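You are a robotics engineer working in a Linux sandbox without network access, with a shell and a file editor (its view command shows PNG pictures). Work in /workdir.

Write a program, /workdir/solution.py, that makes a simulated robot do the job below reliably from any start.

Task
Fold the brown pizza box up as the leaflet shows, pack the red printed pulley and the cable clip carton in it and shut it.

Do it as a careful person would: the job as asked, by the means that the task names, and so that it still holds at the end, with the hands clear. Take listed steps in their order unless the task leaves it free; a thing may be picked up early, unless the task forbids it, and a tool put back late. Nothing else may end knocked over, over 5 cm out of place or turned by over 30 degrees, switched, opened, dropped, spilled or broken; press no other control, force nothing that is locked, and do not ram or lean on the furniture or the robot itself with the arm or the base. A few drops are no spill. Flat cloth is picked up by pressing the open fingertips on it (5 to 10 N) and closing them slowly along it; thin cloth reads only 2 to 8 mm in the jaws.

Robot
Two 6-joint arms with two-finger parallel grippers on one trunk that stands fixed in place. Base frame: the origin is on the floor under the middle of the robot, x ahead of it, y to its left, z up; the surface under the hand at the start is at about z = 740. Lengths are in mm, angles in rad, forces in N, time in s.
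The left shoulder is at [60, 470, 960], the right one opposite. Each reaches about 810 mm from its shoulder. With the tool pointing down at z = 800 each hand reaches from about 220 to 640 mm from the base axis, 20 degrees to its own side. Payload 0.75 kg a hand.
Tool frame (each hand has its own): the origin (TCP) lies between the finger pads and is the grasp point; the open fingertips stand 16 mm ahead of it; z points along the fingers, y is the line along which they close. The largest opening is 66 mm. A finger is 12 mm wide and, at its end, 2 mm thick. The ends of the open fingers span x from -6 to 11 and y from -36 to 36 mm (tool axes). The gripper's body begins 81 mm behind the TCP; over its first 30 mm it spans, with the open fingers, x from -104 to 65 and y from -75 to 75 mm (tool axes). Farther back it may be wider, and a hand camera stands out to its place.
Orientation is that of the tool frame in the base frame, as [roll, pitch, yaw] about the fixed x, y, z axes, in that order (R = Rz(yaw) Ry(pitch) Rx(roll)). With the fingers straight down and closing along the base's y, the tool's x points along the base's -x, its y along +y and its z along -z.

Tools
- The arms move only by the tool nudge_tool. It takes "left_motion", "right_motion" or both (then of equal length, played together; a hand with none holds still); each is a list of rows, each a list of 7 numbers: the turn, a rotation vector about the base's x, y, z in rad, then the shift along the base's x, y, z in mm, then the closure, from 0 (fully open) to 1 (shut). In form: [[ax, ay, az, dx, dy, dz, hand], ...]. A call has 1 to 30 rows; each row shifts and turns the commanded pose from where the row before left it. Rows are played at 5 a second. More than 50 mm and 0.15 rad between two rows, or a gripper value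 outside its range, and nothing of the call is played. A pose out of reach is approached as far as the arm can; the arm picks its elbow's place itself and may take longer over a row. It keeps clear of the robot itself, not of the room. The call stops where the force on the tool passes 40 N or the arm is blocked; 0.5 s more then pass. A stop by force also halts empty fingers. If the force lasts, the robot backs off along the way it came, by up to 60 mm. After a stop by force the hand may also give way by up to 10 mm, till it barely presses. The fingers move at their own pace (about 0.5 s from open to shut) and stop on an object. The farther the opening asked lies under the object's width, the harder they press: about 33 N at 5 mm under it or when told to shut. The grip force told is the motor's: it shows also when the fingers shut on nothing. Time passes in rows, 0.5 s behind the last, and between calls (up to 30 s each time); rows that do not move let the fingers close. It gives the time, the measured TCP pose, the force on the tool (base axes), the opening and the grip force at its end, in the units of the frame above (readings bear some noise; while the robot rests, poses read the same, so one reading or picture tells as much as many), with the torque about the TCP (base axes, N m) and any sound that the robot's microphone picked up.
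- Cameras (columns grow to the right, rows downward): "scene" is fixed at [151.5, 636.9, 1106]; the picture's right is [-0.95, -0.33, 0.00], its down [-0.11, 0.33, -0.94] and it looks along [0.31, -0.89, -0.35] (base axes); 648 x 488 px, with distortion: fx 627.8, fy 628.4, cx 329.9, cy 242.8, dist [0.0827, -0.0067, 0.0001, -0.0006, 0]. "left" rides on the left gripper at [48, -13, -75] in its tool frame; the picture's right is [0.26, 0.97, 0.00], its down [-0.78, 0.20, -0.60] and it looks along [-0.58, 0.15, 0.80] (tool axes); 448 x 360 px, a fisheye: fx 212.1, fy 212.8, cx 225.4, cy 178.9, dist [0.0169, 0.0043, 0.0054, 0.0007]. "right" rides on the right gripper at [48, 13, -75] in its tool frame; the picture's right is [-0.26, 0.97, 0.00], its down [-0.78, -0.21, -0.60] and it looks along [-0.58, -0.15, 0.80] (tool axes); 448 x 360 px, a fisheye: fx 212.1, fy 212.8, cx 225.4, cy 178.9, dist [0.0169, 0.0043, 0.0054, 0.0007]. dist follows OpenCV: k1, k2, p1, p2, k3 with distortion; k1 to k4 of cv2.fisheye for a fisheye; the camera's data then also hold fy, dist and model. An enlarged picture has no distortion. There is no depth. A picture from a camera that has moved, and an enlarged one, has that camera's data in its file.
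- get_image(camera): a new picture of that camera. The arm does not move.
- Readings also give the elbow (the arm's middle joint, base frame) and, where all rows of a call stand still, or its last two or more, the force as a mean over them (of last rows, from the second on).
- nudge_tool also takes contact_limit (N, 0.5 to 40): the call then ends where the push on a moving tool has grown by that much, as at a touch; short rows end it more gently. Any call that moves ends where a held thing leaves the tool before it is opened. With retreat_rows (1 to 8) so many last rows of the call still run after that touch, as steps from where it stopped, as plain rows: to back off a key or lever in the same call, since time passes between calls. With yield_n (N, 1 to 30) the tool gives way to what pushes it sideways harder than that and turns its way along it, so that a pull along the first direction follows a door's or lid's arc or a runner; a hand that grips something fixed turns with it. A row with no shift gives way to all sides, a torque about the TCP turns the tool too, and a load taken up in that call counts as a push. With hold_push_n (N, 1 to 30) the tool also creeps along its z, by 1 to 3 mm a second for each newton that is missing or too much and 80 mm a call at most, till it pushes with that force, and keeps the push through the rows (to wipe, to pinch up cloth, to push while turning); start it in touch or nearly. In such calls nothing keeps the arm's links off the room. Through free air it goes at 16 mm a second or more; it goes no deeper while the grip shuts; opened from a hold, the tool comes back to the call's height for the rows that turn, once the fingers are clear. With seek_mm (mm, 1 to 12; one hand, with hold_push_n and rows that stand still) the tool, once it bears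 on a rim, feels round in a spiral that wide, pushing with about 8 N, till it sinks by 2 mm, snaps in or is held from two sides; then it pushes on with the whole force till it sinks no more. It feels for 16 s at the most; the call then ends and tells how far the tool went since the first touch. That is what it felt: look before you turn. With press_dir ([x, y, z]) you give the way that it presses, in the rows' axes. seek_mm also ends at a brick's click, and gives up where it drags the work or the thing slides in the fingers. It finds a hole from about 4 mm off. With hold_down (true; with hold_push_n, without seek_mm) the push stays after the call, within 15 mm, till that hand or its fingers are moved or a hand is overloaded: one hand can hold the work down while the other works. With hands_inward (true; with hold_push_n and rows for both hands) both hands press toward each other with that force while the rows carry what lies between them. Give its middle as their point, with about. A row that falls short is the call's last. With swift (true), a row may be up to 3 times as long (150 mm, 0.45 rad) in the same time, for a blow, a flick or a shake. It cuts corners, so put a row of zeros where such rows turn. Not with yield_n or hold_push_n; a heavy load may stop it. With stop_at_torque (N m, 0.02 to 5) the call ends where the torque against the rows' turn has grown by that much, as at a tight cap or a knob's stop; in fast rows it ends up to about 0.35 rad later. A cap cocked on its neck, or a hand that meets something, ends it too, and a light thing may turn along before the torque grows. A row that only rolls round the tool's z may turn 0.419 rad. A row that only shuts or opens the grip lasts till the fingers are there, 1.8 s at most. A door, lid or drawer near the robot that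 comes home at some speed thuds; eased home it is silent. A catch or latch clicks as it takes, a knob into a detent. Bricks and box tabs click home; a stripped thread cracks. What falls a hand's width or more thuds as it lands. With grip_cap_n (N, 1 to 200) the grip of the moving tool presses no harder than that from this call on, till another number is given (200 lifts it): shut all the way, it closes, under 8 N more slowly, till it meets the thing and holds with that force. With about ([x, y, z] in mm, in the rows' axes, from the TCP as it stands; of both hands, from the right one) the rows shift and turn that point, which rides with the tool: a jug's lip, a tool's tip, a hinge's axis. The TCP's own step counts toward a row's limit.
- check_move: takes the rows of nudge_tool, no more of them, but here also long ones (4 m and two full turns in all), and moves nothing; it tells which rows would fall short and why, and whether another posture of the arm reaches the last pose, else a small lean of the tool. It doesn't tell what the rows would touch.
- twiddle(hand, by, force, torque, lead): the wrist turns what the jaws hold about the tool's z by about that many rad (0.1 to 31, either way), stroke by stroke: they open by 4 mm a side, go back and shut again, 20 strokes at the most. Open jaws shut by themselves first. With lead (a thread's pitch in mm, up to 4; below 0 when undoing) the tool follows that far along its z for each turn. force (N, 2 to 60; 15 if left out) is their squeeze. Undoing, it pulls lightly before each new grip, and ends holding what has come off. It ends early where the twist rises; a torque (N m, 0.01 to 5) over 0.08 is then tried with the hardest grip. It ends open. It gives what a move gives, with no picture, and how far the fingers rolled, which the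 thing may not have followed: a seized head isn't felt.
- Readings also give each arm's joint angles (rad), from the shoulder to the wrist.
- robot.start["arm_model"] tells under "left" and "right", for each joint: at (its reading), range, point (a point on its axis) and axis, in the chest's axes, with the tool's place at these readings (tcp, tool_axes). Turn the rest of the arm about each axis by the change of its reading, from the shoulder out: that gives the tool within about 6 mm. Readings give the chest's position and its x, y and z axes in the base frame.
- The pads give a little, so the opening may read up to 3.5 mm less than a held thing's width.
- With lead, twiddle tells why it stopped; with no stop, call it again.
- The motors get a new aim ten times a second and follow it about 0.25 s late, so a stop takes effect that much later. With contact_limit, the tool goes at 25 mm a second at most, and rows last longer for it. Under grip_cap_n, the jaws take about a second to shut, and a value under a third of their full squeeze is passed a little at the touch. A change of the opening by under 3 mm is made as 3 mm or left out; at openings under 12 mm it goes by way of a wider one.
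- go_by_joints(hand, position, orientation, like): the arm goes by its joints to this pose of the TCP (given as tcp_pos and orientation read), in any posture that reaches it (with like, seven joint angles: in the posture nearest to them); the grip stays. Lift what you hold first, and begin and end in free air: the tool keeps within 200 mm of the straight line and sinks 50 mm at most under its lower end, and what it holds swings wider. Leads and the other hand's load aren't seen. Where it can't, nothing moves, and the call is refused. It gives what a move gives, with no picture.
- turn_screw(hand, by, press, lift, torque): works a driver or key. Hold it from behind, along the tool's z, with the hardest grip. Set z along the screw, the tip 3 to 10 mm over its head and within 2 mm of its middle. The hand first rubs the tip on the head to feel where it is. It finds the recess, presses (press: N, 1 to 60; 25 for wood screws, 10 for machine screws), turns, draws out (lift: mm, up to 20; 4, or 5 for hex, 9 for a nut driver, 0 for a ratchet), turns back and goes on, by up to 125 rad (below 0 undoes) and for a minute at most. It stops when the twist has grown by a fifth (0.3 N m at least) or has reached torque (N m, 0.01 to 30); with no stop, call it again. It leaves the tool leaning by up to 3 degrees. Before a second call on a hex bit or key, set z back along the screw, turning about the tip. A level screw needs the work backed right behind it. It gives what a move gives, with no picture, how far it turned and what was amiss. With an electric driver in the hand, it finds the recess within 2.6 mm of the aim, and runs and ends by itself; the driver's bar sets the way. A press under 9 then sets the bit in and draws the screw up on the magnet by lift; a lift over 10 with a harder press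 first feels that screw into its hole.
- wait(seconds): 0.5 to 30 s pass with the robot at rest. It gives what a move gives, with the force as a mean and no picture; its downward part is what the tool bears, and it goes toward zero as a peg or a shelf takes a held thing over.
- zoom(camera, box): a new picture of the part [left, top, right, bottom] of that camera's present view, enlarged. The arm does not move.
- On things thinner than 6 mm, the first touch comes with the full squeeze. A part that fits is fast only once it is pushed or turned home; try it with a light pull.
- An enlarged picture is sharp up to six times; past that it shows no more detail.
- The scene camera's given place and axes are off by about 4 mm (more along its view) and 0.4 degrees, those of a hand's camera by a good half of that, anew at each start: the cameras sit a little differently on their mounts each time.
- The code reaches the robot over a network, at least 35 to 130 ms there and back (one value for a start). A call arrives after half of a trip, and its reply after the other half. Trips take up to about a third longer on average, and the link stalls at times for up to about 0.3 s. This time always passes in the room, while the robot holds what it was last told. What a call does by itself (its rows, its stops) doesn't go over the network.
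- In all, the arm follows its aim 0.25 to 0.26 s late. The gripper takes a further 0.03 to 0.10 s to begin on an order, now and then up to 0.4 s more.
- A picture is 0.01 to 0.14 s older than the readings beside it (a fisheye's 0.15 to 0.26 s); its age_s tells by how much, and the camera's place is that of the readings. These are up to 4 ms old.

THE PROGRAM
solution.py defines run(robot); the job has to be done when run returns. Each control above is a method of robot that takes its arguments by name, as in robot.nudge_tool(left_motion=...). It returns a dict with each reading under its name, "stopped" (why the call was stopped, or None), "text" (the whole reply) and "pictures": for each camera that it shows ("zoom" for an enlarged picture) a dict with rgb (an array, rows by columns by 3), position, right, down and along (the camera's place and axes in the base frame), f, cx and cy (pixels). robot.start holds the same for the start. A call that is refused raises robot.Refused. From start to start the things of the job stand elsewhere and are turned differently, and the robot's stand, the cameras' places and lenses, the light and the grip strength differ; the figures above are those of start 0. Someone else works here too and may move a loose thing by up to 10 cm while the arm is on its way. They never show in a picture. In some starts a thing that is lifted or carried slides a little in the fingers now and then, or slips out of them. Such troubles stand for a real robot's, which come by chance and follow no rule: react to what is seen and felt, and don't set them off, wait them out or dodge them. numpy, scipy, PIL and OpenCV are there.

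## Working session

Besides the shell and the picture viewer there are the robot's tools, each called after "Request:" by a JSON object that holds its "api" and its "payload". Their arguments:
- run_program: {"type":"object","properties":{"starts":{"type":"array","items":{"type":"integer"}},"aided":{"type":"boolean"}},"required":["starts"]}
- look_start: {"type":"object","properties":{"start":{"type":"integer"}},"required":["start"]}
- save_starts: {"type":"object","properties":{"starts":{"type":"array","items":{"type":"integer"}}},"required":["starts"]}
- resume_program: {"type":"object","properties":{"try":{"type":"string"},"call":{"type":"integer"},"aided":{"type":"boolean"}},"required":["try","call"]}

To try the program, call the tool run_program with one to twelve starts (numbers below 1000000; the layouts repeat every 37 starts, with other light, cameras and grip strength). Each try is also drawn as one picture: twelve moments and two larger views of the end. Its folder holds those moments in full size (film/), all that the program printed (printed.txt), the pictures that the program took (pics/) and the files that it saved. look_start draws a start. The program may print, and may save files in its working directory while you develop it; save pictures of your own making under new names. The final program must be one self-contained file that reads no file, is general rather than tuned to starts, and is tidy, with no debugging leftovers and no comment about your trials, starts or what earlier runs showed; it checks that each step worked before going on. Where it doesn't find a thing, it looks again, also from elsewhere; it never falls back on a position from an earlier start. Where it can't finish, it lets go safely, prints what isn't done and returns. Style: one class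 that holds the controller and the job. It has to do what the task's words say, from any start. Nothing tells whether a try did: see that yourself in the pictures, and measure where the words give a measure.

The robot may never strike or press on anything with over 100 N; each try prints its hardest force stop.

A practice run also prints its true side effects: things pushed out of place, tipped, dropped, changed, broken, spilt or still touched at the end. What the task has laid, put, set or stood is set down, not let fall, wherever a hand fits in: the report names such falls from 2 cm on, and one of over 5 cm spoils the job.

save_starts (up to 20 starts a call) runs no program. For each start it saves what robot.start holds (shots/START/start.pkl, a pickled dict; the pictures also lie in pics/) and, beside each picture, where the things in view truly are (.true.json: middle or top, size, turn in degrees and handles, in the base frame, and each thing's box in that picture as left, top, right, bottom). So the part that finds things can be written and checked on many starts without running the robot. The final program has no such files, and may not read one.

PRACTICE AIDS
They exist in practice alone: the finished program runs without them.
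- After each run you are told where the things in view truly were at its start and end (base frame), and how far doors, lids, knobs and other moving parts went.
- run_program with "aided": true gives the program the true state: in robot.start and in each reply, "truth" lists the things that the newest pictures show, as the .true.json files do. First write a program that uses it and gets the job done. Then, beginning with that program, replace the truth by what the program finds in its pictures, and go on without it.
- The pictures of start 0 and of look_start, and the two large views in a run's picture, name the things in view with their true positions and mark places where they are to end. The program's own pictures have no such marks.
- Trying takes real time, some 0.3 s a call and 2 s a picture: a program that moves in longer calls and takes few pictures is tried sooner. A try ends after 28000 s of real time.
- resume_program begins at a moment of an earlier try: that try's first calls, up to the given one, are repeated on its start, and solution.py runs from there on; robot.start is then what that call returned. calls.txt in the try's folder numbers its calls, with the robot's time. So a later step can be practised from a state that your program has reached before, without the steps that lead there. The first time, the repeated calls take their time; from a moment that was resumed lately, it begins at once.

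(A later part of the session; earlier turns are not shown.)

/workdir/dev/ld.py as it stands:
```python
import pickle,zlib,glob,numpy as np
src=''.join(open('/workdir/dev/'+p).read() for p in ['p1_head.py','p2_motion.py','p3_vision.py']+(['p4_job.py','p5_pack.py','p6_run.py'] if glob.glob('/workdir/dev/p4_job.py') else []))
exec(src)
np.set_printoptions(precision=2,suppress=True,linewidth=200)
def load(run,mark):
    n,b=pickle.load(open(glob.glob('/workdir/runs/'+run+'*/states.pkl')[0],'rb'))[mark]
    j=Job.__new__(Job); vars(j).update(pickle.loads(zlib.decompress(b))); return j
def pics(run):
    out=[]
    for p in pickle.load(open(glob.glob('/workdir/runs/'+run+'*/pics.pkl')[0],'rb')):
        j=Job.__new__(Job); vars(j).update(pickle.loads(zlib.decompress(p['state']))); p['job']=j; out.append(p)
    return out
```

```bash
cd /workdir/dev; cat p6_run.py harness.py full.py
```

```text
    # ------------------------------------------------------------------ the steps

    def survey(self, yaws):
        """Look the table over from high up with both hands and find the box."""
        if self.angle("back") > 20:
            for hand in HANDS:
                self.park(hand, 450, 230, 260, 0)
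        else:
            y = self.state[1] if self.room else 20
            self.move({"left": [self.aim((380, y + 150, 230), attitude(-90, 0, 5), SPAN, base=GROUND)],
                       "right": [self.aim((380, y - 170, 230), attitude(0, 0, -15), SPAN, base=GROUND)]}, free=True)
        views = [self.picture(hand) for hand in HANDS]
        self.judge(views, [{}, *self.doubts], yaws)
        return views

    def find_blank(self):
        self.room = self.measure_room(self.survey(range(-180, 180, 20)))

    def inspect(self):
        """Measure the box's place from close by."""
        if self.locked:
            self.move({"left": [self.aim((0, 110, 130), attitude(0, -15, 0), SPAN)],
                       "right": [self.aim((440, -300, 200), attitude(0, 0, -30), SPAN, base=GROUND)]}, free=True)
        else:
            self.move({"left": [self.aim((0, 90, 140), attitude(-90, 0, 10), SPAN)],
                       "right": [self.aim((0, -130, 140), attitude(-90, 0, -20), SPAN)]}, free=True)
        self.loosen(slice(0, 3), [8, 8, 3])
        self.look("left", 28)
        if not self.locked:
            self.look("right")

    def bring(self, place):
        """Move the box to about this x, y and yaw, unless it stands there."""
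        for slack in (1, 1, 1.3, 1.6, 2):
            if np.abs((self.state[:3] - place) / (8, 12, 5)).max() < slack:
                return
            if self.locked:
                if slack == 1:
                    self.inspect()
                self.slide_box(np.array(place, float))
            else:
                flat = self.angle("far wall") < 20
                levels = {"left": 100 if flat else 20, "right": -130}
                self.drag(np.array(place, float), {
                    hand: (np.clip(350 - carry(self.box_frame(), (0, level, 0))[0], -55, 55) * flat, level)
                    for hand, level in levels.items()})
            self.inspect()
        raise Trouble("the box can't be brought into place")

    def wall_place(self, side="near"):
        """Where the walls are folded: the far one close to the robot, clear of the things beyond it."""
        return 356 if side == "far" else max(388, self.room.near + 156), max(55, self.room.right + 365), -5

    def fold_up(self, panel, hand, level, rotation, peak, dwell, holder, view_from):
        """Fold a flat panel up while the other hand holds the card down, and see that it stands."""
        if self.angle(panel) > 0.42 * peak:
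            return
        self.doubts = [{panel: angle} for angle in (0.6 * peak if dwell else 0.47 * peak, 0.25 * peak, 4)]
        self.hold(OTHER[hand], *holder)
        if self.angle(panel) < 15:
            self.crack(panel, hand, level, rotation)
        self.bend(panel, hand, level, rotation, peak, dwell)
        self.move({hand: [view_from]}, free=True)
        self.judge([self.picture(hand)], self.doubts)
        if self.angle(panel) < 0.38 * peak:
            raise Trouble(f"the {panel} does not stand")
        self.let_go(OTHER[hand])

    def fold_wall(self, side):
        self.bring(self.wall_place(side))
        rotation, peak = (attitude(-85, 5, 30), 140) if side == "far" else (attitude(-95, -5, 15), 135)
        level, sign = np.clip(107 - self.state[1], 0, 52), SIDES[side]
        self.fold_up(side + " wall", "left", level, rotation, peak, 12, ((-15 * sign, level - 6), attitude(-90, 0, -37)),
                     self.aim((95 * sign, level + 25, 130), attitude(-90, 0, 15), SPAN))

    def fold_ears(self, end, hand, rotation, peak, dwell, least, view_from):
        """Sweep both ears of one end inward till they stay past the least angle."""
        ears = [f"{side} {end} ear" for side in SIDES]
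        for _ in range(3):
            self.move({hand: [view_from]}, free=True)
            view = self.look(hand)
            short = [ear for ear in ears if self.read_crease(view, ear, -16, 120) < least]
            if not short:
                return
            for ear in short:
                self.sweep_ear(ear, hand, rotation, peak, dwell)
        raise Trouble(f"the {end} ears don't stay in")

    def fold_back_ears(self):
        self.bring(self.wall_place())
        view_from = self.aim((0, -135, 110), attitude(-90, 0, -25), SPAN)
        self.move({"right": [view_from]}, free=True)
        self.hold("left", (0, 10), attitude(-90, 0, 30))
        self.fold_ears("back", "right", attitude(-90, 0, -25), 135, 4, 60, view_from)
        self.let_go("left")

    def hold_near_wall(self):
        """The right hand takes the near wall and keeps the box down by it, unless it does so already."""
        grip = attitude(-90, 0, -25)
        if 0.8 < self.opening("right") < 6:
            return
        self.move({"left": [self.aim((0, 130, 130), attitude(-90, 0, 20), SPAN)],
                   "right": [self.aim((-40, -20, 110), grip, SPAN)]}, free=True)
        self.look("right")
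        self.grip_wall("right", 0, grip)
        self.move({"right": [self.aim((-81.5, 0, 22), grip, push=-15 * EZ)] * 2})
        self.expect({"near wall": 90}, 2)

    def fold_front_ears(self):
        self.bring(self.wall_place())
        self.hold_near_wall()
        self.fold_ears("front", "left", attitude(-90, 0, 27), 135, 4, 65, self.aim((0, 120, 125), attitude(-90, 0, 20), SPAN))

    def fold_front(self):
        """Raise the front wall and bend its top over; both spring half way back."""
        self.hold_near_wall()
        self.doubts = [{"front": front, "rim": rim, "inner": 2} for front, rim in ((50, 48), (48, 5), (10, 5))]
        lean, (x, y, yaw) = attitude(0, 0, 33), self.state[:3]
        self.move({"left": [self.aim((0, 150, 130), attitude(0, 0, 25), SPAN)]}, free=True)
        self.raise_front((x, min(y, self.room.left - 205), yaw))
        self.move({"left": [self.on_inner(-44, (90, rim, inner), lean, 24, 1, force, stride=4)
                            for rim, inner, force in ((25, 10, 7), (40, 10, 6), (55, 8, 5), (70, 8, 4), (85, 8, 3))]})
        self.dwell(3)
        self.move({"left": [self.on_inner(-44, angles, lean, 24, 1, 0) for angles in ((90, 70, 0), (80, 50, 0), (60, 40, 0), (45, 35, 0))]
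                   + [self.aim((-44, 150, 110), lean, 24, 1), self.aim((0, 150, 115), attitude(0, 0, 20), 60, -1)]}, free=True)
        self.loosen(slice(0, 3), [4, 4, 2])
        self.judge([self.picture("left")], self.doubts)
        if min(self.angle("front"), self.angle("rim")) < 28:
            raise Trouble("the front wall does not stand")

    def roll_inner_wall(self):
        """Bring the front wall upright again and roll the inner wall down into the box with one finger."""
        front, rim, inner = (self.angle(panel) for panel in ("front", "rim", "inner"))
        self.move({"left": [raised(self.on_inner(0, (front - 8, rim - 5, inner), attitude(0, 0, 20), 60, -1, 0, 176), z)
                            for z in (30, 0)]}, free=True)
        track = [self.on_inner(0, (front + (90 - front) * share, rim + (88 - rim) * share, inner + 5 * share),
                               attitude(0, 0, 20 - 17 * share), 60, -1, 4 * share, 176, stride=6) for share in (0.3, 0.6, 0.8, 1)]
        for angle, force in ((15, 7), (25, 8), (40, 6), (55, 5), (66, 4)):
            y = carry(self.folded(front=90, rim=92, inner=angle)["inner"], (0, 176, 0))[1]
            if angle > inner:
                track += [self.on_inner(0, (90, 92, angle), attitude(0), min(60, 91 - y), -1, force, 176, stride=4)] * 2
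        self.move({"left": track})

    def press_tabs_home(self):
        """Pinch the double wall, rocking the hand to ease the tabs over the floor, and draw it down till they click."""
        def at(z, width=0.0, lean=0.0, **more):
            return self.aim((0, 83.2, z), attitude(0, 0, lean), width, **more)

        for width in (50, 26, 26, 26):
            self.move({"left": [at(12, width, -3)] * 3 + [at(12, 0, lean) for lean in (1, 5, 5, -3, 5, -3, 5, 0)]}, grip_cap_n=200)
            if self.opening("left") < 13:
                self.move({"left": [at(12)] * 3}, grip_cap_n=8)
                for z, push in ((8, 6), (6, 10), (5, 14)):
                    if not self.clicks:
                        self.move({"left": [at(z, stride=2, push=-push * EZ)]})
            if self.clicks:
                break
        self.move({"left": [at(12, width) for width in (14, 14, 30, 30)] + [at(75, 30)]}, grip_cap_n=200)

    def lock_front(self):
        """Roll the inner wall down into the box and press its tabs into their slots."""
        self.hold_near_wall()
        self.doubts = [{"front": 89.5, "rim": 83, "inner": 96.5}, {"front": 51, "rim": 55, "inner": 45}]
        if self.angle("front") < 78:
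            self.clicks = 0
            self.roll_inner_wall()
        else:
            self.move({"left": [self.aim((0, 83.2, z), attitude(0), 50) for z in (100, 60)]}, free=True)
        self.press_tabs_home()
        self.move({"left": [self.aim((0, 110, 130), attitude(0, 0, 15), SPAN)]}, free=True)
        if self.judge([self.picture("left")], self.doubts) or not self.clicks:
            raise Trouble("the tabs have not taken")
        self.expect({"front": 89.5, "rim": 83, "inner": 96.5,
                     **{f"{side} {part}": 89.5 for side in SIDES for part in ("wall", "front ear")}}, 0.7)
        self.locked, grip = True, attitude(-90, 0, -25)
        self.move({"right": [self.aim((-81.5, 0, z), grip, width) for z, width in ((22, 0), (22, 30), (22, 30), (90, 30))]})

    def lid_place(self, side="near"):
        return 360 if side == "far" else max(380, self.room.near + 148), max(150, self.room.right + 400), 0

    def fold_wing(self, side):
        self.bring(self.lid_place(side))
        view_from = self.aim((0, -265, 130), attitude(-90, 0, -20), SPAN)
        self.move({"left": [self.aim((0, -120, 130), attitude(-90, 0, 25))], "right": [view_from]}, free=True)
        rotation = attitude(-95, 5, -28) if side == "far" else attitude(-85, -5, -22)
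        self.fold_up(side + " wing", "right", -248, rotation, 165, 8, ((-15 * SIDES[side], -203), attitude(-90, 0, 35)), view_from)

    def fold_flap(self):
        self.bring(self.lid_place())
        view_from = self.aim((-10, -335, 120), attitude(-60, -5, -25), SPAN)
        self.move({"right": [view_from]}, free=True)
        self.fold_up("flap", "right", -15, attitude(-5, -28, -5), 112, 0, ((20, -202), attitude(-65, 0, 32)), view_from)

    def fold_back(self):
        """Set the back ears square, so that they leave room for the back wall, and raise that wall."""
        self.bring(self.lid_place())
        view_from = self.aim((0, -190, 120), attitude(-90, 0, -35), SPAN)
        self.move({"left": [self.aim((0, -100, 130), attitude(-45, 0, 25)), self.aim((0, 25, 110), attitude(0, 0, 27))]}, free=True)
        self.hold("left", (0, 25), attitude(0, 0, 27))
        self.fold_ears("back", "right", attitude(-90, 0, -35), 155, 8, 86, view_from)
        self.move({"right": [self.aim((0, -250, 130), attitude(-45, 0, -35), SPAN), self.aim((0, -340, 100), attitude(0, 0, -33), 30)]},
                  free=True)
        self.read_crease(self.look("right"), "flap", 20, 90)
        self.doubts = [{"back": back, "lid": lid} for back, lid in ((44, 16), (20, 5), (10, 45))]
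        self.raise_back()
        self.let_go("left")
        self.judge([self.picture(hand) for hand in HANDS], self.doubts)
        if self.angle("back") < 28:
            raise Trouble("the back wall does not stand")

    def pack(self, name):
        """Fetch a thing with the nearer hand and set it down in the box, whose lid is turned toward the robot."""
        self.bring((max(340, self.room.near + 110), 0, -90))
        for _ in range(6):
            place = self.search(name)
            hand = "left" if place[1] > 0 else "right"
            if np.linalg.norm(place[:2] - self.arms[hand].points[0][:2]) > 575 or place[0] < 500:
                place = self.draw_near(name, hand, place)
            if place is not None and self.put_in(name, hand, place):
                return
        raise Trouble(f"the {name} can't be taken")

    def bring_lid_over(self):
        """The right hand pushes the lid over while the left holds the box; then the left takes the lid and the right the box."""
        steep, behind = attitude(0, 0, 50), attitude(0, 0, -45)
        self.move({"left": [self.aim((0, 80, z), steep) for z in (90, 62)]}, free=True)
        self.touch_down("left", 52, 12)

        def on_lid(back, lid, reach=80, force=0.0, off=0.0):
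            return self.on_lid(back, lid, (0, reach), attitude(0, 0, -60), force=force, along=-force / 2, off=off)

        back, lid, flap = (self.angle(panel) for panel in ("back", "lid", "flap"))
        self.move({"right": [on_lid(back, lid, reach, off=off) for reach, off in ((190, 60), (110, 40), (80, 10))]}, free=True)
        self.move({"right": [on_lid(up, max(over, lid), force=2) for up, over in ((55, 18), (65, 22), (75, 26), (85, 30), (90, 35))]},
                  free=True)
        self.move({"right": [on_lid(90, over, force=2) for over in (max(42, lid), max(50, lid), 56)]}, free=True)
        self.move({"left": [self.shifted("left"), self.aim((0, 125, 70), steep), self.aim((0, 125, 165), attitude(0, 0, 25), SPAN)]},
                  free=True)
        self.expect({"back": 90, "lid": 56}, 3)
        self.expect({"flap": flap}, 6)
        self.loosen(slice(0, 3), [2, 6, 1])
        self.look("left")
        lid, flap = self.angle("back") + self.angle("lid") - 89, self.angle("flap")
        self.move({"left": [raised(self.astride(lid, flap, off=4), z) for z in (25, 8)]}, free=True)
        self.move({"left": [self.astride(over, flap, off=4) for over in np.linspace(lid, max(lid + 4, 64), 3)]}, free=True)
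        self.move({"right": [on_lid(90, 56, off=15), self.aim((0, -100, 90), attitude(0, 0, -55)), self.aim((0, -108, 46), behind)]},
                  free=True)
        self.move({"right": [self.aim((0, -88, 46), behind, stride=6, push=EY)]})

    def tuck_flap(self):
        """Bend the flap well in, then lower the lid till the flap's edge is behind the front wall."""
        def play(*stages):
            for lid, flap, reach, force in stages:
                self.press_on({"left": [self.astride(lid, flap, reach, force)],
                               "right": [self.aim((0, -88, 46), attitude(0, 0, -45), push=(1 + force) * EY)]})
                if self.opening("left") > self.arms["left"].width + 7:
                    raise Trouble("a finger has slid off the flap")

        play((64, 70, 27, 1), (64, 83, 27, 2), (64, 96, 27, 3), (64, 108, 27, 3.5))
        for extra in (0, 6, 12):
            play((65, 116 + extra, 27, 3.5), (70.5, 116 + extra, 27, 3.5), (75.5, 114 + extra, 26, 3.5), (79.5, 108 + extra, 25, 3))
            if self.lag("left")[2] < 5:
                return
        raise Trouble("the flap does not go in")

    def on_top(self, lid, lean, width, push=1.0):
        """A waypoint at which the finger nearer to the back wall presses on the lid's free end."""
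        point = carry(self.folded(back=89, lid=lid)["lid"], (0, -278, 0))
        return self.aim(point, attitude(0, 0, lean), width, -1, 6, -push * EZ)

    def shut_lid(self):
        behind = attitude(0, 0, -45)
        if self.angle("back") + self.angle("lid") < 150:
            self.bring((380, 60, 0))
            self.move({"left": [self.aim((0, 90, 130), attitude(0, 0, 25), SPAN)],
                       "right": [self.aim((-40, -290, 150), behind, SPAN)]}, free=True)
            self.look("right")
            self.look("left")
            self.doubts = [{"back": back, "lid": lid, "flap": flap}
                           for back, lid, flap in ((88, 92, 88), (88, 84, 85), (51, 35, 68), (51, 52, 55))]
            self.bring_lid_over()
            self.tuck_flap()
            for stage in ((80, 40, 35), (82, 20, 43), (84, 0, 40)):
                self.press_on({"left": [self.on_top(*stage)], "right": [self.aim((0, -88, 46), behind, push=2 * EY)]})
        else:
            self.move({"left": [raised(self.on_top(84, 0, 30, 0), z) for z in (60, 0)]}, free=True)
        self.press_on({"left": [self.on_top(87, 0, 30, 2)]})
        self.move({"left": [self.on_top(90, 0, 30, 2.5)] * 3})
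        height = self.tip("left", -1)[2]
        self.dwell(6)
        self.move({"left": [self.shifted("left", (0, 0, z), stride=stride) for z, stride in ((8, 4), (60, 45))]
                   + [self.aim((0, 170, 200), attitude(0, 0, 25), SPAN)],
                   "right": [self.shifted("right", (0, -25, 5)), self.aim((0, -230, 120), behind, SPAN)]}, free=True)
        self.loosen(slice(0, 3), [4, 6, 2])
        if self.judge([self.picture(hand) for hand in HANDS], self.doubts) > 1 or height > 58:
            raise Trouble("the lid is not shut")

    def withdraw(self):
        """Stop pushing, let go, and draw each hand back along its own axis."""
        with suppress(Trouble):
            self.move({hand: [self.shifted(hand)] * 2 for hand in HANDS})
        for hand in reversed(HANDS):
            with suppress(Trouble):
                self.move({hand: [self.shifted(hand, width=min(SPAN, self.opening(hand) + 14))] * 3}, grip_cap_n=200)
            for _ in range(5):
                if self.tip(hand)[2] < 160:
                    with suppress(Trouble):
                        self.move({hand: [self.shifted(hand, -50 * self.box_frame()[:3, :3].T @ self.pose(hand)[:3, 2], stride=17)]})

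    def attempt(self, step, *arguments):
        """Do a step; after a trouble, clear the hands, find the box anew and try again."""
        self.doubts = []
        for tries_left in (3, 2, 1, 0):
            try:
                if tries_left < 3 and self.room:
                    self.survey(self.state[2] + np.arange(-40, 41, 20))
                return step(*arguments)
            except Trouble as trouble:
                print(f"{step.__name__} {' '.join(arguments)}: {trouble}")
                self.withdraw()
                if not tries_left:
                    raise

    def steps(self):
        return [("find the blank", self.find_blank),
                *((f"fold the {side} wall up", self.fold_wall, side) for side in ("far", "near")),
                ("fold the back ears in", self.fold_back_ears),
                ("fold the front ears in", self.fold_front_ears),
                ("fold the front wall up", self.fold_front),
                ("lock the inner wall's tabs", self.lock_front),
                *((f"fold the {side} wing in", self.fold_wing, side) for side in ("far", "near")),
                ("fold the flap in", self.fold_flap),
                ("fold the back wall up", self.fold_back),
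                *((f"pack the {name}", self.pack, name) for name in ITEMS),
                ("shut the lid", self.shut_lid)]

    def work(self):
        for hand in HANDS:
            self.fit_fingers(self.prepared(hand, self.reading["pictures"][hand]))
        steps = self.steps()
        for index, (_, *step) in enumerate(steps):
            try:
                self.attempt(*step)
            except Trouble:
                print("Not done:", ", ".join(what for what, *_ in steps[index:]))
                return
        print("The box is folded, packed and shut.")


def run(robot):
    Job(robot).work()

import pickle, time, base64, traceback, zlib
np.set_printoptions(precision=1,suppress=True,linewidth=200)
SHORT={'right side':'nS','left side':'fS','right front ear':'nFE','left front ear':'fFE','right back ear':'nBE','left back ear':'fBE','front wall':'FW','wall top':'WT','inner wall':'IW','back wall':'BW','lid':'LID','right lid wing':'nW','left lid wing':'fW','lid flap':'FL'}
class Watchdog(BaseException): pass
class Proxy:
    def __init__(s,robot,calls,limit,simlimit):
        s._r=robot; s.start=robot.start; s.Refused=robot.Refused; s.n=calls; s.n0=calls; s.limit=limit; s.simlimit=simlimit; s.t0=robot.start.get('t',0); s.t=s.t0
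        s.out=open('log.txt','w'); s.truth={}; s.pics=[]; s.note(robot.start); s.job=None; s.states={}; s.raw=[]
    def note(s,r):
        s.fresh=set()
        for t in r.get('truth') or []: s.truth[t['name']]=t; s.fresh.add(t['name'])
    def tr(s):
        b=s.truth.get('brown pizza box')
        if not b: return ''
        return 'box[%d %d %d] %.0f%s '%(*b['centre'],(b['yaw'])%360-180,' t%s'%b['tilt'] if b.get('tilt') else '')+' '.join('%s=%.1f'%(v,s.truth['brown pizza box '+k]['now']) for k,v in SHORT.items() if 'brown pizza box '+k in s.fresh and abs(s.truth['brown pizza box '+k]['now'])>0.45)
    def log(s,*a):
        print(*a,file=s.out); s.out.flush()
    def __getattr__(s,name):
        def call(**kw):
            s.n+=1
            if s.n-s.n0>s.limit or s.t-s.t0>s.simlimit: raise Watchdog('limit')
            j=s.job
            r=getattr(s._r,name)(**kw); s.note(r); s.t=r.get('t',s.t)
            if name in('get_image','zoom') and j is not None:
                s.pics.append(dict(n=s.n,cam=kw['camera'],pic=list(r['pictures'].values())[0],truth=r.get('truth'),state=s.dump()))
                s.log('#%d pic %s'%(s.n,kw['camera']),s.tr())
            elif 't' in r and j is not None:
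                old=j.reading; j.reading=r
                s.raw.append((s.n,{k:v for k,v in r.items() if k!='pictures'},{h:a.command.copy() for h,a in j.arms.items()}))
                ex=[l for l in r['text'].split('\n') if not l.startswith(('t:','left_','right_','chest','left joints','right joints','stops so far'))]
                s.log('#%d %.0fs'%(s.n,s.t),*['%s tip%s lag%s F%s w%.0f'%(h[0].upper(),j.tip(h),j.lag(h),j.box_frame()[:3,:3].T@j.force(h),r[h+'_gripper_width']) for h in HANDS if h+'_motion' in kw or name=='wait'],s.tr(),*[('!! '+e[:200]) for e in ex])
                j.reading=old
            return r
        return call
    def dump(s):
        d={k:v for k,v in vars(s.job).items() if k!='robot' and not callable(v)}
        d['reading']={k:v for k,v in d['reading'].items() if k not in('pictures','truth')}
        return zlib.compress(pickle.dumps(d))
    def mark(s,name):
        s.states[name]=(s.n,s.dump()); s.log('== mark',name,'call',s.n); pickle.dump(s.states,open('states.pkl','wb'))
def run(robot):
    P=Proxy(robot,RESUME[0] if RESUME else 0,CALL_LIMIT,SIM_LIMIT)
    if RESUME:
        j=Job.__new__(Job); vars(j).update(pickle.loads(zlib.decompress(base64.b64decode(RESUME[1])))); j.robot=P; vars(j).setdefault("clicks",0); vars(j).setdefault("doubts",[])
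    else: j=Job(P)
    P.job=j
    try: experiment(j,P)
    except BaseException as e:
        P.log(traceback.format_exc()[-900:]); print('EXC',repr(e)[:200])
    pickle.dump(P.pics,open('pics.pkl','wb')); pickle.dump(P.raw,open('raw.pkl','wb'))
import os,re
START=int(re.search(r'start(\d+)',os.getcwd()).group(1)) if re.search(r'start(\d+)',os.getcwd()) else 0
def look(j,P,h,reach=12):
    v=j.picture(h); sh=j.fit_box(v,reach)
    P.log('  fit',h,round(sh,2),j.state[:3],' '.join('%s=%.0f'%(k,j.angle(k)) for k in CREASE if abs(j.angle(k))>1),'dq',(j.joint_offsets(h)*1000).round())
    return sh
def ang(P,n): return P.truth['brown pizza box '+{v:k for k,v in SHORT.items()}[n]]['now']

NAMES={'nS':'near wall','fS':'far wall','nFE':'near front ear','fFE':'far front ear','nBE':'near back ear','fBE':'far back ear','FW':'front','WT':'rim','IW':'inner','BW':'back','LID':'lid','nW':'near wing','fW':'far wing','FL':'flap'}
def opening(j,P):
    for h in HANDS: j.fit_fingers(j.prepared(h,j.reading['pictures'][h]))
    W=frame(position=(0,0,TABLE))
    j.move({'left':[j.aim((380,170,230),attitude(-90,0,5),66,base=W)],'right':[j.aim((380,-150,230),attitude(0,0,-15),66,base=W)]},free=True)
    j.find_blank(j.picture('left')); look(j,P,'right',28)
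def cheat(j,P,h,sig=(3,3,1)):
    v=j.picture(h)
    j.expect({n:ang(P,k) for k,n in NAMES.items() if 'brown pizza box '+{v:k for k,v in SHORT.items()}[k] in P.truth},1.5); j.loosen(slice(0,3),sig)
    sh=j.fit_box(v,12); P.log('  fit',h,round(sh,2),j.state[:3])

def align(j,P,target):
    for k in range(3):
        err=j.state[:3]-target
        if np.abs(err/(8,12,4)).max()<1: break
        spots={}
        for h,Y in (('left',100),('right',-130)):
            x=carry(j.box_frame(),(0,Y,0))[0]; spots[h]=(np.clip(350-x,-55,55),Y)
        j.drag(np.array(target,float),spots)
        j.move({'left':[j.aim((0,90,140),attitude(-90,0,10),66)],'right':[j.aim((0,-130,140),attitude(-90,0,-20),66)]},free=True)
        look(j,P,'left',28); look(j,P,'right')
CALL_LIMIT=900; SIM_LIMIT=950
FIRST=globals().get('FIRST',0); LAST=globals().get('LAST',99)
def instrument(j,P):
    import builtins
    AB=lambda n:{v:k for k,v in NAMES.items()}[n]
    fit0=Job.fit_box
    def fit_box(self,view,reach=12):
        sh=fit0(self,view,reach); P.log('  fit',view.hand[0],round(sh,2),self.state[:3],' '.join('%s=%.0f'%(AB(k),self.angle(k)) for k in CREASE if abs(self.angle(k))>1.5)); return sh
    Job.fit_box=fit_box
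    g0=Job.gauge
    def gauge(self,view,panel,angles):
        r=g0(self,view,panel,angles); P.log('  gauge',AB(panel),round(r[0]),round(r[1],2)); return r
    Job.gauge=gauge
    f0=Job.find_item
    def find_item(self,view,name,floor=0.):
        r=f0(self,view,name,floor); t=[t for k,t in P.truth.items() if k in('cable clip carton','red printed pulley') and name in k]
        P.log('  item',name,round(r[0],2),r[1],t and (t[0]['centre'],t[0]['yaw'],t[0]['tilt'])); return r
    Job.find_item=find_item
    t0=Job.touch_down
    def touch_down(self,hand,height,push,finger=0):
        z=t0(self,hand,height,push,finger); P.log('  touch',hand[0],'err %.1f'%(z-height-abs(self.arms[hand].goal[2,0])*8.5)); return z
    Job.touch_down=touch_down
    c0=Job.judge
    def judge(self,views,guesses,yaws=()):
        r=c0(self,views,guesses,yaws); P.log('  judged',r,'cover %.2f'%self.coverage(views)(self.state[:3])); return r
    Job.judge=judge
    if globals().get('DBG'):
        p0=Job.press_on
        def press_on(self,tracks):
            p0(self,tracks); self.picture('left')
        Job.press_on=press_on
    globals()['print']=lambda *a,**k: builtins.print(*a,**k) if k else (P.log('!! TROUBLE',*a),builtins.print(*a))
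def experiment(j,P):
    instrument(j,P)
    if not RESUME:
        for h in HANDS: j.fit_fingers(j.prepared(h,j.reading['pictures'][h]))
    for k,(what,*step) in enumerate(j.steps()):
        if k<(RESUME[2] if RESUME else 0) or k>LAST: continue
        P.mark('s%d'%k); P.log('== step',k,what)
        j.attempt(*step)
        if k==0: P.log('== room',j.room)
    P.mark('end')
```

```bash
cd /workdir; ./cl 062_start15 110 152 260
```

```text
#110 pic left
 fit l 0.83 [384 61 -4] nFE=79 fFE=80
 gauge nFE 81 0.45
 gauge fFE 83 0.48
== mark s5 call 110
== step 5 fold the front wall up
#111 184s L[1 149 132] lag[7 34 5] F[5 -2 -1] w66
#112 186s R[-79 -2 43] lag[2 -1 21] F[1 0 -4] w2 box[386 60 754] -5 t6 nS=84
#113 188s L[-46 187 32] lag[-46 38 -99] F[0 1 2] w44 R[-79 -2 44] lag[2 -2 -6] F[1 0 -4] w2 box[386 60 755] -5 t6
#114 188s L[-44 183 23] lag[0 -4 -7] F[-3 0 2] w44 t6
#115 189s L[-44 182 13] lag[0 -1 -10] F[-1 0 3] w44 t6
#116 190s L[-44 182 13] lag[0 -1 -0] F[-3 1 9] w44 box[386 60 756] -5 t7
#117 191s L[-44 182 13] lag[0 0 -0] F[-2 1 7] w44 box[387 61 756] -5 t7
 touch l err 0.6
#118 193s L[-44 161 16] lag[0 -21 3] F[-3 2 2] w44 box[387 61 757] -5 t7
#119 195s R[-81 0 22] lag[1 0 -28] F[0 -2 19] w2 box[386 61 741] -5 nS=89 FW=7 WT=3 IW=3
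#120 201s L[-45 62 104] lag[-2 -98 88] F[-4 3 1] w44 fS=78 nFE=90 fFE=89 FW=88 WT=7 IW=6
#121 205s L[-44 32 57] lag[-1 -32 -48] F[-4 1 7] w24 fS=84 fFE=98 FW=91 WT=52 IW=48
#122 209s L[-44 32 56] lag[-1 -2 -1] F[-2 2 5] w24 R[-80 0 22] lag[1 0 -0] F[0 -2 20] w2 box[387 61 741] -5
#123 211s L[2 179 105] lag[46 142 50] F[-3 2 0] w60 fS=82 nFE=87 fFE=81 FW=51 WT=28 IW=25
#124 pic left
 fit l 0.95 [390 69 -5] FW=59 WT=42 fFE=83
 fit l 0.73 [388 68 -5] WT=6 IW=3
 fit l 0.32 [384 61 -4] FW=10
 judged 0 cover 0.64
== mark s6 call 124
== step 6 lock the inner wall's tabs
#125 212s L[-1 147 70] lag[4 -22 -35] F[0 0 2] w60
#126 219s L[-2 72 21] lag[-2 -82 -47] F[1 -8 8] w26 box[387 64 741] -4 fS=89 nFE=90 fFE=90 FW=89 WT=83 IW=82
#127 220s L[-2 73 20] lag[-2 -4 -1] F[1 -8 8] w26
#128 224s L[-5 75 12] lag[-5 -3 -7] F[-4 -2 2] w8 box[384 67 742] -3 t1 WT=77 IW=104
#129 225s L[-5 75 12] lag[-5 -8 0] F[-3 -1 2] w9
#130 226s L[-3 75 7] lag[-4 -8 -5] F[-4 0 9] w10 box[384 67 741] -3
#131 227s L[-3 75 4] lag[-3 -8 -4] F[-1 -2 10] w10
#132 228s L[-3 75 3] lag[-3 -8 -3] F[-3 -1 17] w10
#133 232s L[-5 77 10] lag[-5 -6 5] F[-5 0 -0] w8 box[384 68 745] -3 t2 WT=74 IW=106 BW=1
#134 233s L[-5 77 10] lag[-5 -6 -2] F[-4 0 0] w9 t2
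#135 234s L[-4 77 7] lag[-4 -6 -5] F[-5 0 11] w9 box[384 68 741] -3
#136 235s L[-4 77 3] lag[-4 -6 -5] F[-2 -2 11] w10
#137 236s L[-4 77 3] lag[-4 -6 -3] F[-4 1 18] w10
#138 240s L[-4 77 10] lag[-4 -6 5] F[-4 -1 -0] w8 box[383 68 744] -3 t2 WT=72 IW=108
#139 241s L[-4 77 10] lag[-4 -6 -2] F[-4 0 -0] w9 t2
#140 242s L[-3 77 8] lag[-3 -6 -4] F[-5 0 11] w9 box[383 68 741] -3
#141 243s L[-3 77 3] lag[-3 -6 -5] F[-2 -2 12] w10 WT=74 IW=107
#142 244s L[-3 77 3] lag[-3 -6 -3] F[-3 -1 20] w10
#143 247s L[-3 77 10] lag[-3 -6 5] F[-4 0 -0] w8 box[383 69 744] -2 t2 WT=71 IW=109
#144 248s L[-3 78 10] lag[-4 -6 -2] F[-5 0 -0] w9 box[383 69 745] -3 t2
#145 249s L[-3 77 7] lag[-3 -6 -5] F[-4 0 11] w9 box[383 69 741] -3
#146 251s L[-2 77 3] lag[-2 -6 -5] F[-2 -2 12] w9 IW=108
#147 252s L[-2 77 3] lag[-2 -6 -3] F[-4 2 18] w9 WT=73
#148 254s L[0 84 70] lag[0 0 65] F[0 -1 -3] w30 box[383 68 741] -3
#149 255s L[4 112 126] lag[4 33 51] F[5 -2 -0] w66
#150 pic left
 fit l 0.86 [378 67 -2] FW=88 WT=83 IW=96 nFE=85
 fit l 0.4 [390 69 -5] FW=51 WT=55 IW=45 nFE=81
 judged 0 cover 0.74
!! TROUBLE lock_front : the tabs have not taken
#151 256s L[18 114 129] lag[2 2 -1] F[5 -3 -1] w66 R[-78 1 21] lag[-4 4 -1] F[-1 1 2] w2
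#152 258s R[-76 -1 20] lag[-2 2 -2] F[1 1 0] w16
```

```bash
cd /workdir; ./cl 062_start14 120 143 260
```

```text
#120 pic left
 fit l 0.89 [387 53 -4] nFE=80 fFE=80
 gauge nFE 80 0.5
 gauge fFE 79 0.47
== mark s5 call 120
== step 5 fold the front wall up
#121 205s L[1 150 131] lag[13 35 4] F[4 -2 -1] w66
#122 206s R[-75 0 47] lag[13 2 25] F[1 4 -4] w2 box[394 51 756] -3 t7 nS=83
#123 208s L[-46 189 31] lag[-46 40 -100] F[1 0 1] w44 R[-75 0 48] lag[7 0 -2] F[2 4 -2] w2 t7
#124 209s L[-44 183 23] lag[0 -4 -7] F[-2 1 2] w44 t7
#125 210s L[-44 182 14] lag[0 -2 -10] F[-5 4 11] w44 box[394 52 757] -3 t7 FW=-1
#126 211s L[-44 182 14] lag[0 0 0] F[4 -2 0] w44 box[395 52 757] -3 t7
 touch l err 1.7
#127 213s L[-43 160 17] lag[1 -21 3] F[-2 2 2] w44 box[395 51 757] -4 t7
#128 215s R[-77 -2 24] lag[4 -2 -27] F[-1 -6 21] w2 box[393 48 741] -4 nS=89 FW=7 WT=3 IW=3
#129 222s L[-46 61 106] lag[-2 -98 88] F[-2 3 2] w44 box[393 49 741] -4 fS=77 nFE=89 fFE=89 FW=87 WT=7 IW=6
#130 226s L[-47 31 55] lag[-3 -33 -51] F[-3 1 4] w24 fS=89 fFE=96 FW=90 WT=87 IW=12
#131 229s L[-46 30 54] lag[-2 -4 -2] F[-1 1 5] w24 R[-77 -2 23] lag[5 -2 1] F[0 -5 20] w2 WT=89
#132 231s L[0 179 106] lag[44 142 50] F[-2 2 -0] w60 fS=82 nFE=86 fFE=80 FW=48 WT=47 IW=1
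#133 pic left
 fit l 0.96 [389 54 -4] FW=53 WT=45
 fit l 0.71 [389 54 -4] WT=6
 fit l 0.48 [387 53 -4] FW=10 IW=2
 judged 0 cover 0.71
== mark s6 call 133
== step 6 lock the inner wall's tabs
#134 233s L[-2 153 65] lag[1 -24 -40] F[0 0 2] w60
#135 239s L[2 78 19] lag[2 -82 -46] F[0 -4 7] w31 fS=90 nFE=90 fFE=90 FW=89 WT=97 IW=62
#136 241s L[2 76 18] lag[1 0 -5] F[3 -8 7] w26 box[393 50 741] -3
#137 244s L[-2 82 10] lag[-2 4 -9] F[-4 3 2] w8 box[392 52 741] -3 WT=80 IW=100 !! heard: click, click
#138 246s L[-2 82 10] lag[-2 -1 -2] F[-4 3 3] w9
#139 248s L[-1 83 70] lag[-1 -1 58] F[0 0 -3] w30
#140 250s L[4 112 126] lag[4 33 50] F[6 -3 -2] w66
#141 pic left
 fit l 0.84 [382 53 -2] FW=88 WT=83 IW=96 nFE=83 fFE=84
 fit l 0.5 [389 54 -4] FW=51 WT=55 IW=45 nFE=80 fFE=79
 judged 0 cover 0.80
#142 252s R[-79 2 92] lag[-3 -2 70] F[0 1 -4] w30
== mark s7 call 142
== step 7 fold the far wing in
#143 255s L[-2 109 130] lag[-18 -6 1] F[3 -3 -1] w66 R[74 -347 207] lag[159 -345 118] F[-4 -1 -0] w66
```

```bash
cd /workdir; ./cl 062_start17 192 256 240
```

```text
#192 pic left
 fit l 0.87 [384 55 -5] nFE=79 fFE=80
 gauge nFE 82 0.46
 gauge fFE 85 0.49
== mark s5 call 192
== step 5 fold the front wall up
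#193 286s L[1 150 131] lag[7 33 4] F[6 -2 -2] w66
#194 288s R[-81 -6 45] lag[1 -7 23] F[3 6 -3] w2 box[389 51 756] -5 t7 nS=83 FW=1
#195 289s L[-47 187 33] lag[-46 32 -98] F[1 0 3] w44 R[-81 0 45] lag[0 0 -5] F[2 6 -3] w2 box[389 50 756] -5 t7
#196 290s L[-44 184 24] lag[0 -3 -6] F[-2 0 2] w44 t7
#197 291s L[-45 183 12] lag[-1 -1 -11] F[-5 2 6] w44 t7
#198 292s L[-45 183 11] lag[-1 -1 -2] F[-8 4 11] w43 t7
#199 293s L[-45 183 12] lag[0 0 0] F[4 -1 -0] w44 t7
 touch l err -0.4
#200 295s L[-42 161 15] lag[3 -22 4] F[-3 2 3] w44 box[390 50 756] -5 t7
#201 297s R[-80 -2 21] lag[2 -2 -29] F[-1 -2 18] w2 box[391 48 742] -5 nS=89 FW=7 WT=3 IW=3
#202 303s L[-44 61 103] lag[0 -99 88] F[-2 3 2] w44 box[391 48 741] -5 nFE=89 fFE=89 FW=87 WT=8 IW=7
#203 307s L[-44 30 55] lag[0 -34 -49] F[-3 1 5] w24 fS=88 fFE=100 FW=90 WT=81 IW=13
#204 310s L[-44 31 55] lag[0 -4 -2] F[-2 0 5] w24 R[-80 -2 21] lag[2 -2 -1] F[1 -2 18] w2 WT=83
#205 312s L[2 179 104] lag[46 141 49] F[-4 1 -0] w60 fS=82 nFE=86 fFE=82 FW=51 WT=45 IW=2
#206 pic left
 fit l 0.82 [388 57 -5] FW=59 WT=41 IW=-3 nFE=82 fFE=85
 fit l 0.57 [385 55 -5] FW=54 WT=9
 fit l 0.14 [384 49 -5] FW=10 WT=5 IW=2
 judged 0 cover 0.68
== mark s6 call 206
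== step 6 lock the inner wall's tabs
#207 314s L[0 150 70] lag[3 -20 -35] F[1 0 1] w60
#208 320s L[-1 60 45] lag[-1 -96 -23] F[-2 1 5] w32 box[392 48 741] -5 nS=91 fS=92 nFE=97 fFE=101 FW=85 WT=85 IW=25 !! stopped in row 28 (left hand): 40 N 
!! TROUBLE lock_front : stopped in row 28 (left hand): the force on the tool passed its limit at 40 N (the readings are from after the stop); the commanded pose is now the measured one
#209 321s L[0 59 46] lag[1 -1 1] F[1 -1 2] w32 R[-81 -10 21] lag[0 0 -0] F[3 7 -1] w2 box[392 47 742] -6
#210 322s R[-80 -11 21] lag[2 -1 -0] F[2 5 -2] w16 IW=23
#211 323s R[-80 -29 70] lag[2 -19 49] F[2 4 -3] w16
#212 324s R[-81 -50 116] lag[1 -19 49] F[3 6 -2] w16 WT=87
#213 325s R[-82 -72 160] lag[1 -17 50] F[2 5 -2] w16
#214 327s L[1 58 46] lag[2 -2 1] F[0 0 1] w46 box[392 45 741] -6 nS=89 fS=89 nFE=93 fFE=96 FW=90 IW=16
#215 328s L[0 59 92] lag[1 -1 47] F[1 0 -3] w46 box[390 23 741] -6 nS=83 fS=82 nFE=82 fFE=83 FW=51 WT=49 IW=10
#216 329s L[0 60 142] lag[2 -2 47] F[1 -1 -3] w46
#217 330s L[0 59 192] lag[4 -3 47] F[1 -1 -2] w46
#218 333s L[-17 145 230] lag[-14 79 36] F[4 -3 0] w66 R[4 -160 241] lag[93 -77 88] F[-2 -2 -2] w66
#219 pic left
#220 pic right
 fit l 0.95 [375 18 -6] FW=52 WT=42
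 fit r 0.81 [378 21 -6]
 fit l 0.73 [378 38 -6] FW=92 WT=83 IW=96
 fit r 0.86 [377 31 -6]
 fit l 0.91 [374 12 -5] FW=46 WT=55 IW=45
 fit r 0.91 [377 18 -5] FW=50 WT=58
 judged 2 cover 0.72
#221 338s L[-2 129 132] lag[13 -55 -98] F[1 0 2] w66 R[-40 -22 111] lag[-60 102 -121] F[1 0 2] w66
#222 pic right
 fit r 0.87 [380 20 -6]
#223 340s R[-89 -1 52] lag[-47 22 -58] F[1 1 1] w66
#224 340s R[-90 -4 20] lag[-2 -4 -30] F[-1 -2 1] w66
#225 342s R[-79 1 23] lag[9 1 1] F[-2 -5 3] w2 box[387 24 742] -6 nS=88 nFE=86
#226 343s R[-79 1 23] lag[2 1 0] F[-2 -5 21] w2 box[387 24 741] -6
#227 346s L[1 128 53] lag[8 4 -78] F[1 0 2] w60 FW=48
#228 350s L[8 93 15] lag[8 -38 -36] F[0 0 1] w26 fS=81 nFE=88 fFE=85 FW=68
#229 354s L[6 88 17] lag[6 9 -2] F[-6 7 9] w2 nFE=90 fFE=90 FW=90 WT=4 IW=2
#230 355s L[6 87 17] lag[6 4 5] F[-6 9 10] w2
#231 356s L[7 87 15] lag[6 4 3] F[-5 8 20] w2 WT=2
#232 357s L[7 87 14] lag[7 4 7] F[-6 8 29] w2 box[388 24 741] -6
#233 358s L[7 87 14] lag[7 4 8] F[-6 9 34] w2 box[388 23 741] -6
#234 361s L[5 88 15] lag[4 4 10] F[-4 6 6] w2 box[388 23 742] -6 fS=79 IW=4
#235 363s L[5 88 15] lag[5 4 3] F[-2 3 9] w2 FW=88 WT=4
#236 364s L[5 88 14] lag[5 4 2] F[-9 9 21] w3 box[388 23 741] -6
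#237 364s L[5 87 14] lag[5 4 6] F[-7 10 29] w3
#238 365s L[5 87 14] lag[5 4 8] F[-10 12 32] w3
#239 369s L[4 87 14] lag[4 4 10] F[-4 6 7] w2 box[388 22 742] -7 WT=7 IW=6
#240 370s L[4 88 14] lag[4 4 2] F[-5 7 8] w3 box[388 22 741] -7 FW=86 WT=9
#241 371s L[4 87 14] lag[4 4 2] F[-6 7 24] w3
#242 372s L[5 88 14] lag[4 4 6] F[-6 10 30] w3
#243 373s L[5 87 13] lag[5 4 7] F[-12 12 33] w4 fFE=88 FW=84 WT=12
#244 376s L[4 86 14] lag[4 3 10] F[-5 5 6] w2 box[388 21 742] -8 FW=87 WT=7
#245 378s L[4 87 14] lag[4 4 2] F[-1 4 6] w3 FW=85 WT=10
#246 378s L[5 87 14] lag[4 4 2] F[-6 7 21] w3 box[388 21 741] -8
#247 379s L[5 87 14] lag[5 4 6] F[-10 10 26] w3
#248 380s L[5 87 14] lag[5 4 8] F[-10 12 32] w3
#249 382s L[1 84 70] lag[1 0 65] F[1 0 -3] w30 fFE=84 FW=70 WT=24 IW=9
#250 383s L[1 110 126] lag[1 31 51] F[5 -3 -1] w66 nFE=87 fFE=82 FW=51
#251 pic left
 fit l 0.81 [380 19 -8] FW=94 WT=83 IW=96 fFE=82
 fit l 0.92 [379 20 -8] FW=40 WT=52 IW=44 fFE=85
 judged 1 cover 0.78
!! TROUBLE lock_front : the tabs have not taken
#252 384s L[-5 110 126] lag[-2 0 -4] F[1 -1 -3] w66 R[-77 0 22] lag[4 2 0] F[0 -2 4] w2 box[389 22 741] -7
#253 386s R[-77 0 22] lag[4 2 0] F[-1 -1 0] w16 nS=83 nFE=82
#254 387s R[-77 -22 66] lag[4 -20 44] F[2 5 -4] w16
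#255 388s R[-77 -43 113] lag[4 -19 46] F[2 4 -2] w16
#256 389s R[-76 -63 158] lag[4 -18 46] F[3 5 -1] w16
```

```bash
cd /workdir; ./cl 062_start17 1 80 200
```

```text
#1 3s L[379 171 228] lag[69 -1 -82] F[-3 4 -1] w66 R[380 -150 229] lag[53 -35 4] F[3 2 1] w66 box[317 -13 741] 23
#2 pic left
#3 pic right
 fit l 0.99 [323 -19 26]
 fit r 1.0 [316 -15 24]
 judged 0 cover 0.80
== room namespace(near=np.int64(200), left=np.int64(254), right=np.int64(-424))
== mark s1 call 3
== step 1 fold the far wall up
#4 8s L[50 104 16] lag[-81 -37 -214] F[0 0 2] w0 R[-22 -131 17] lag[-32 16 -214] F[2 1 2] w0
#5 9s L[52 105 6] lag[-3 5 -10] F[-2 9 15] w0 box[317 -14 742] 23
#6 10s L[52 106 7] lag[0 1 0] F[-1 2 0] w0 box[318 -14 741] 23
 touch l err 2.1
#7 11s R[-20 -129 7] lag[-3 1 -9] F[-3 -1 13] w0 box[319 -12 742] 23
#8 12s R[-21 -130 7] lag[0 0 0] F[0 1 1] w0 box[319 -13 742] 23
 touch r err 2.2
#9 16s L[159 117 43] lag[107 12 37] F[0 1 -3] w0 R[-16 -55 44] lag[4 74 37] F[0 0 -2] w0 box[357 47 742] 2
#10 17s L[2 92 138] lag[-48 -12 92] F[1 0 -2] w66 R[0 -129 137] lag[20 0 90] F[-1 0 -3] w66
#11 pic left
 fit l 1.0 [353 45 2]
#12 pic right
 fit r 1.0 [356 46 1]
#13 19s L[-3 103 17] lag[-13 5 -123] F[0 0 1] w0 R[-9 -131 17] lag[6 -10 -122] F[0 1 2] w0
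#14 20s L[-6 102 2] lag[-2 2 -14] F[0 -1 2] w0
#15 20s L[-7 102 0] lag[-3 2 -6] F[0 1 2] w0
#16 21s L[-7 102 -2] lag[-3 2 -5] F[-2 1 4] w0 box[357 46 742] 2
#17 22s L[-7 102 -2] lag[-3 2 -4] F[-2 2 7] w0 box[357 46 742] 1
#18 23s L[-7 102 -2] lag[0 0 -0] F[1 -2 10] w0 box[357 46 741] 1
 touch l err -6.6
#19 24s R[-10 -132 6] lag[0 -2 -10] F[-2 -2 10] w0
#20 26s R[-10 -132 6] lag[0 0 0] F[1 3 2] w0 box[357 46 742] 1
 touch r err 1.7
#21 28s L[5 110 39] lag[12 8 40] F[0 0 -3] w0 R[-24 -121 44] lag[-14 11 38] F[-1 -1 -3] w0 box[357 54 742] -3
#22 29s L[1 88 140] lag[8 -15 101] F[0 0 -2] w66 R[1 -129 138] lag[10 2 91] F[0 0 -3] w66
#23 pic left
 fit l 1.0 [358 52 -3]
#24 pic right
 fit r 1.0 [357 52 -3]
#25 31s R[-12 42 11] lag[-6 166 -132] F[-3 -4 2] w0
#26 32s R[-11 46 10] lag[3 0 -4] F[-3 -5 8] w0 box[357 56 741] -3
#27 33s R[-11 46 9] lag[0 0 -0] F[-3 -2 13] w0
 touch r err 1.6
#28 35s R[-12 46 9] lag[0 0 -0] F[0 0 26] w0
#29 36s R[-12 46 9] lag[0 0 -0] F[2 1 23] w0
#30 38s L[87 54 22] lag[87 -33 -119] F[-1 0 2] w66
#31 pic left
 fit l 0.47 [357 52 -3]
!! TROUBLE fold_wall far: the box does not look as expected
#32 39s L[87 53 21] lag[-3 1 -3] F[-2 1 2] w66 R[-10 46 10] lag[2 0 0] F[-1 -1 -1] w0
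#33 40s R[-8 46 11] lag[3 0 1] F[0 1 -2] w14
#34 41s R[-10 15 46] lag[2 -31 36] F[3 6 -3] w14
#35 43s R[-11 -13 88] lag[2 -29 38] F[3 6 -2] w14
#36 44s R[-13 -42 130] lag[0 -28 40] F[3 5 -2] w14
#37 45s R[-14 -70 173] lag[1 -26 43] F[3 4 -1] w14
#38 46s L[87 52 21] lag[-3 1 -3] F[-2 1 1] w66
#39 47s L[93 75 63] lag[4 24 39] F[6 -2 -3] w66
#40 48s L[97 100 105] lag[3 24 38] F[3 -2 -4] w66
#41 50s L[105 122 150] lag[6 22 40] F[0 -1 -3] w66
#42 51s L[111 146 194] lag[7 21 40] F[2 -1 -3] w66
#43 54s L[16 147 231] lag[-94 -9 35] F[4 -3 0] w66 R[27 -160 232] lag[48 -78 67] F[0 0 -2] w66
#44 pic left
#45 pic right
 fit l 0.63 [354 66 -2]
 fit r 0.86 [353 59 -3]
 fit l 0.68 [364 70 -3] fS=61
 fit r 0.57 [361 63 -3]
 fit l 0.68 [361 65 -3] fS=57
 fit r 0.66 [359 59 -3]
 fit l 0.64 [360 66 -3] fS=-12
 fit r 0.75 [357 60 -3] fS=-9
 judged 0 cover 0.80
#46 59s R[-17 40 12] lag[-56 206 -223] F[-3 -4 2] w0
#47 60s R[-16 44 10] lag[-1 2 -4] F[-3 -7 7] w0 box[358 57 741] -3
#48 61s R[-16 45 10] lag[-1 3 0] F[-3 -5 9] w0 box[358 58 741] -3
#49 62s R[-16 45 9] lag[0 0 -0] F[3 7 11] w0
 touch r err 1.6
#50 64s R[-16 45 9] lag[0 0 -0] F[-1 -1 27] w0
#51 65s R[-16 45 9] lag[0 0 -0] F[-2 -2 25] w0
#52 67s L[87 48 23] lag[68 -89 -207] F[1 -1 3] w66
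#53 pic left
 fit l 0.47 [353 59 -3]
!! TROUBLE fold_wall far: the box does not look as expected
#54 68s L[87 49 21] lag[-3 1 -2] F[-3 3 1] w66 R[-16 45 10] lag[-1 0 1] F[2 3 -2] w0
#55 70s R[-17 45 10] lag[-1 0 1] F[3 4 -1] w14
#56 71s R[-14 16 46] lag[2 -29 36] F[4 5 -2] w14 box[358 57 741] -3
#57 72s R[-15 -13 88] lag[1 -29 39] F[4 5 -3] w14
#58 73s R[-15 -41 131] lag[1 -27 41] F[3 6 -2] w14
#59 74s R[-16 -69 173] lag[1 -26 42] F[3 4 -2] w14
#60 75s L[87 49 21] lag[-3 2 -3] F[-2 1 1] w66
#61 77s L[94 73 64] lag[4 25 40] F[5 -4 -3] w66
#62 78s L[100 96 108] lag[6 24 40] F[4 -2 -2] w66
#63 79s L[107 121 151] lag[8 25 41] F[1 -1 -3] w66
#64 80s L[111 145 195] lag[7 24 41] F[1 -1 -3] w66
#65 83s L[22 148 232] lag[-88 -5 36] F[5 -3 1] w66 R[32 -162 231] lag[53 -80 65] F[1 0 -2] w66
#66 pic left
#67 pic right
 fit l 0.64 [353 63 -3]
 fit r 0.85 [352 61 -3]
 fit l 0.68 [361 61 -3] fS=59
 fit r 0.63 [358 61 -3] fS=56
 fit l 0.74 [358 62 -3]
 fit r 0.74 [356 61 -3] fS=52
 fit l 0.7 [357 63 -3] fS=-11
 fit r 0.76 [354 62 -4] fS=-7
 judged 0 cover 0.78
#68 88s R[-19 38 11] lag[-59 200 -223] F[-4 -5 2] w0
#69 90s R[-16 42 10] lag[-1 2 -4] F[-3 -4 6] w0 box[359 59 741] -3
#70 90s R[-16 43 10] lag[-1 2 1] F[-4 -8 10] w0
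#71 92s R[-16 42 10] lag[0 0 -0] F[1 3 12] w0
 touch r err 2.0
#72 93s R[-16 42 10] lag[0 0 -0] F[2 5 25] w0
#73 94s R[-16 42 10] lag[0 0 -0] F[-1 -1 23] w0
#74 96s L[87 48 23] lag[68 -94 -208] F[0 0 2] w66
#75 pic left
 fit l 0.5 [352 61 -3]
!! TROUBLE fold_wall far: the box does not look as expected
#76 98s L[87 48 20] lag[-2 3 -4] F[-3 1 3] w66 R[-15 42 10] lag[1 0 0] F[2 3 -2] w0
#77 99s R[-14 42 10] lag[2 -1 1] F[-2 0 -0] w14 box[358 59 741] -3
#78 100s R[-14 14 47] lag[2 -29 37] F[3 5 -4] w14
#79 101s R[-14 -16 90] lag[2 -29 40] F[3 5 -4] w14
#80 102s R[-14 -44 132] lag[2 -27 42] F[3 6 -2] w14
```

```bash
cd /workdir/dev; cat mont.py; D=1 python mont.py "062_start17 31 44 45 206, 062_start15 124, 062_start14 133"
```

```text
#!/usr/bin/env python3
# mont.py run n n n [run: ...] -> /tmp/m.png ; D=1 draws the estimate
import sys,os
from ld import *
ims=[]
for spec in ' '.join(sys.argv[1:]).split(','):
    a=spec.split(); ps=pics(a[0]); sel=[int(x) for x in a[1:]]
    for k,p in enumerate(ps):
        if sel and p['n'] not in sel: continue
        im=np.ascontiguousarray(p['pic']['rgb'][...,::-1]); j=p['job']
        if os.environ.get('D'):
            v=j.prepared(p['cam'],p['pic'])
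            if os.environ['D']=='2' and k+1<len(ps): j.state=ps[k+1]['job'].state
            for name,pose in j.folded().items():
                c=np.array(PANELS[name][3],float); ring=np.concatenate([np.linspace(a_,b_,8,endpoint=False) for a_,b_ in zip(c,np.roll(c,-1,0))])
                cv2.polylines(im,[np.round(project(v.lens,carry(j.box_to_camera(v)@pose,np.c_[ring,np.full(len(ring),1.3)]))).astype(np.int32)],True,(0,255,0),1)
        cv2.putText(im,'%s %d %s'%(a[0][:3]+a[0][9:],p['n'],p['cam'][0]),(5,18),0,0.6,(0,255,255),2); ims.append(im)
ims=ims[:12]
while len(ims)%3: ims.append(ims[0]*0)
cv2.imwrite('/tmp/m.png',np.vstack([np.hstack(ims[i:i+3]) for i in range(0,len(ims),3)]))
```

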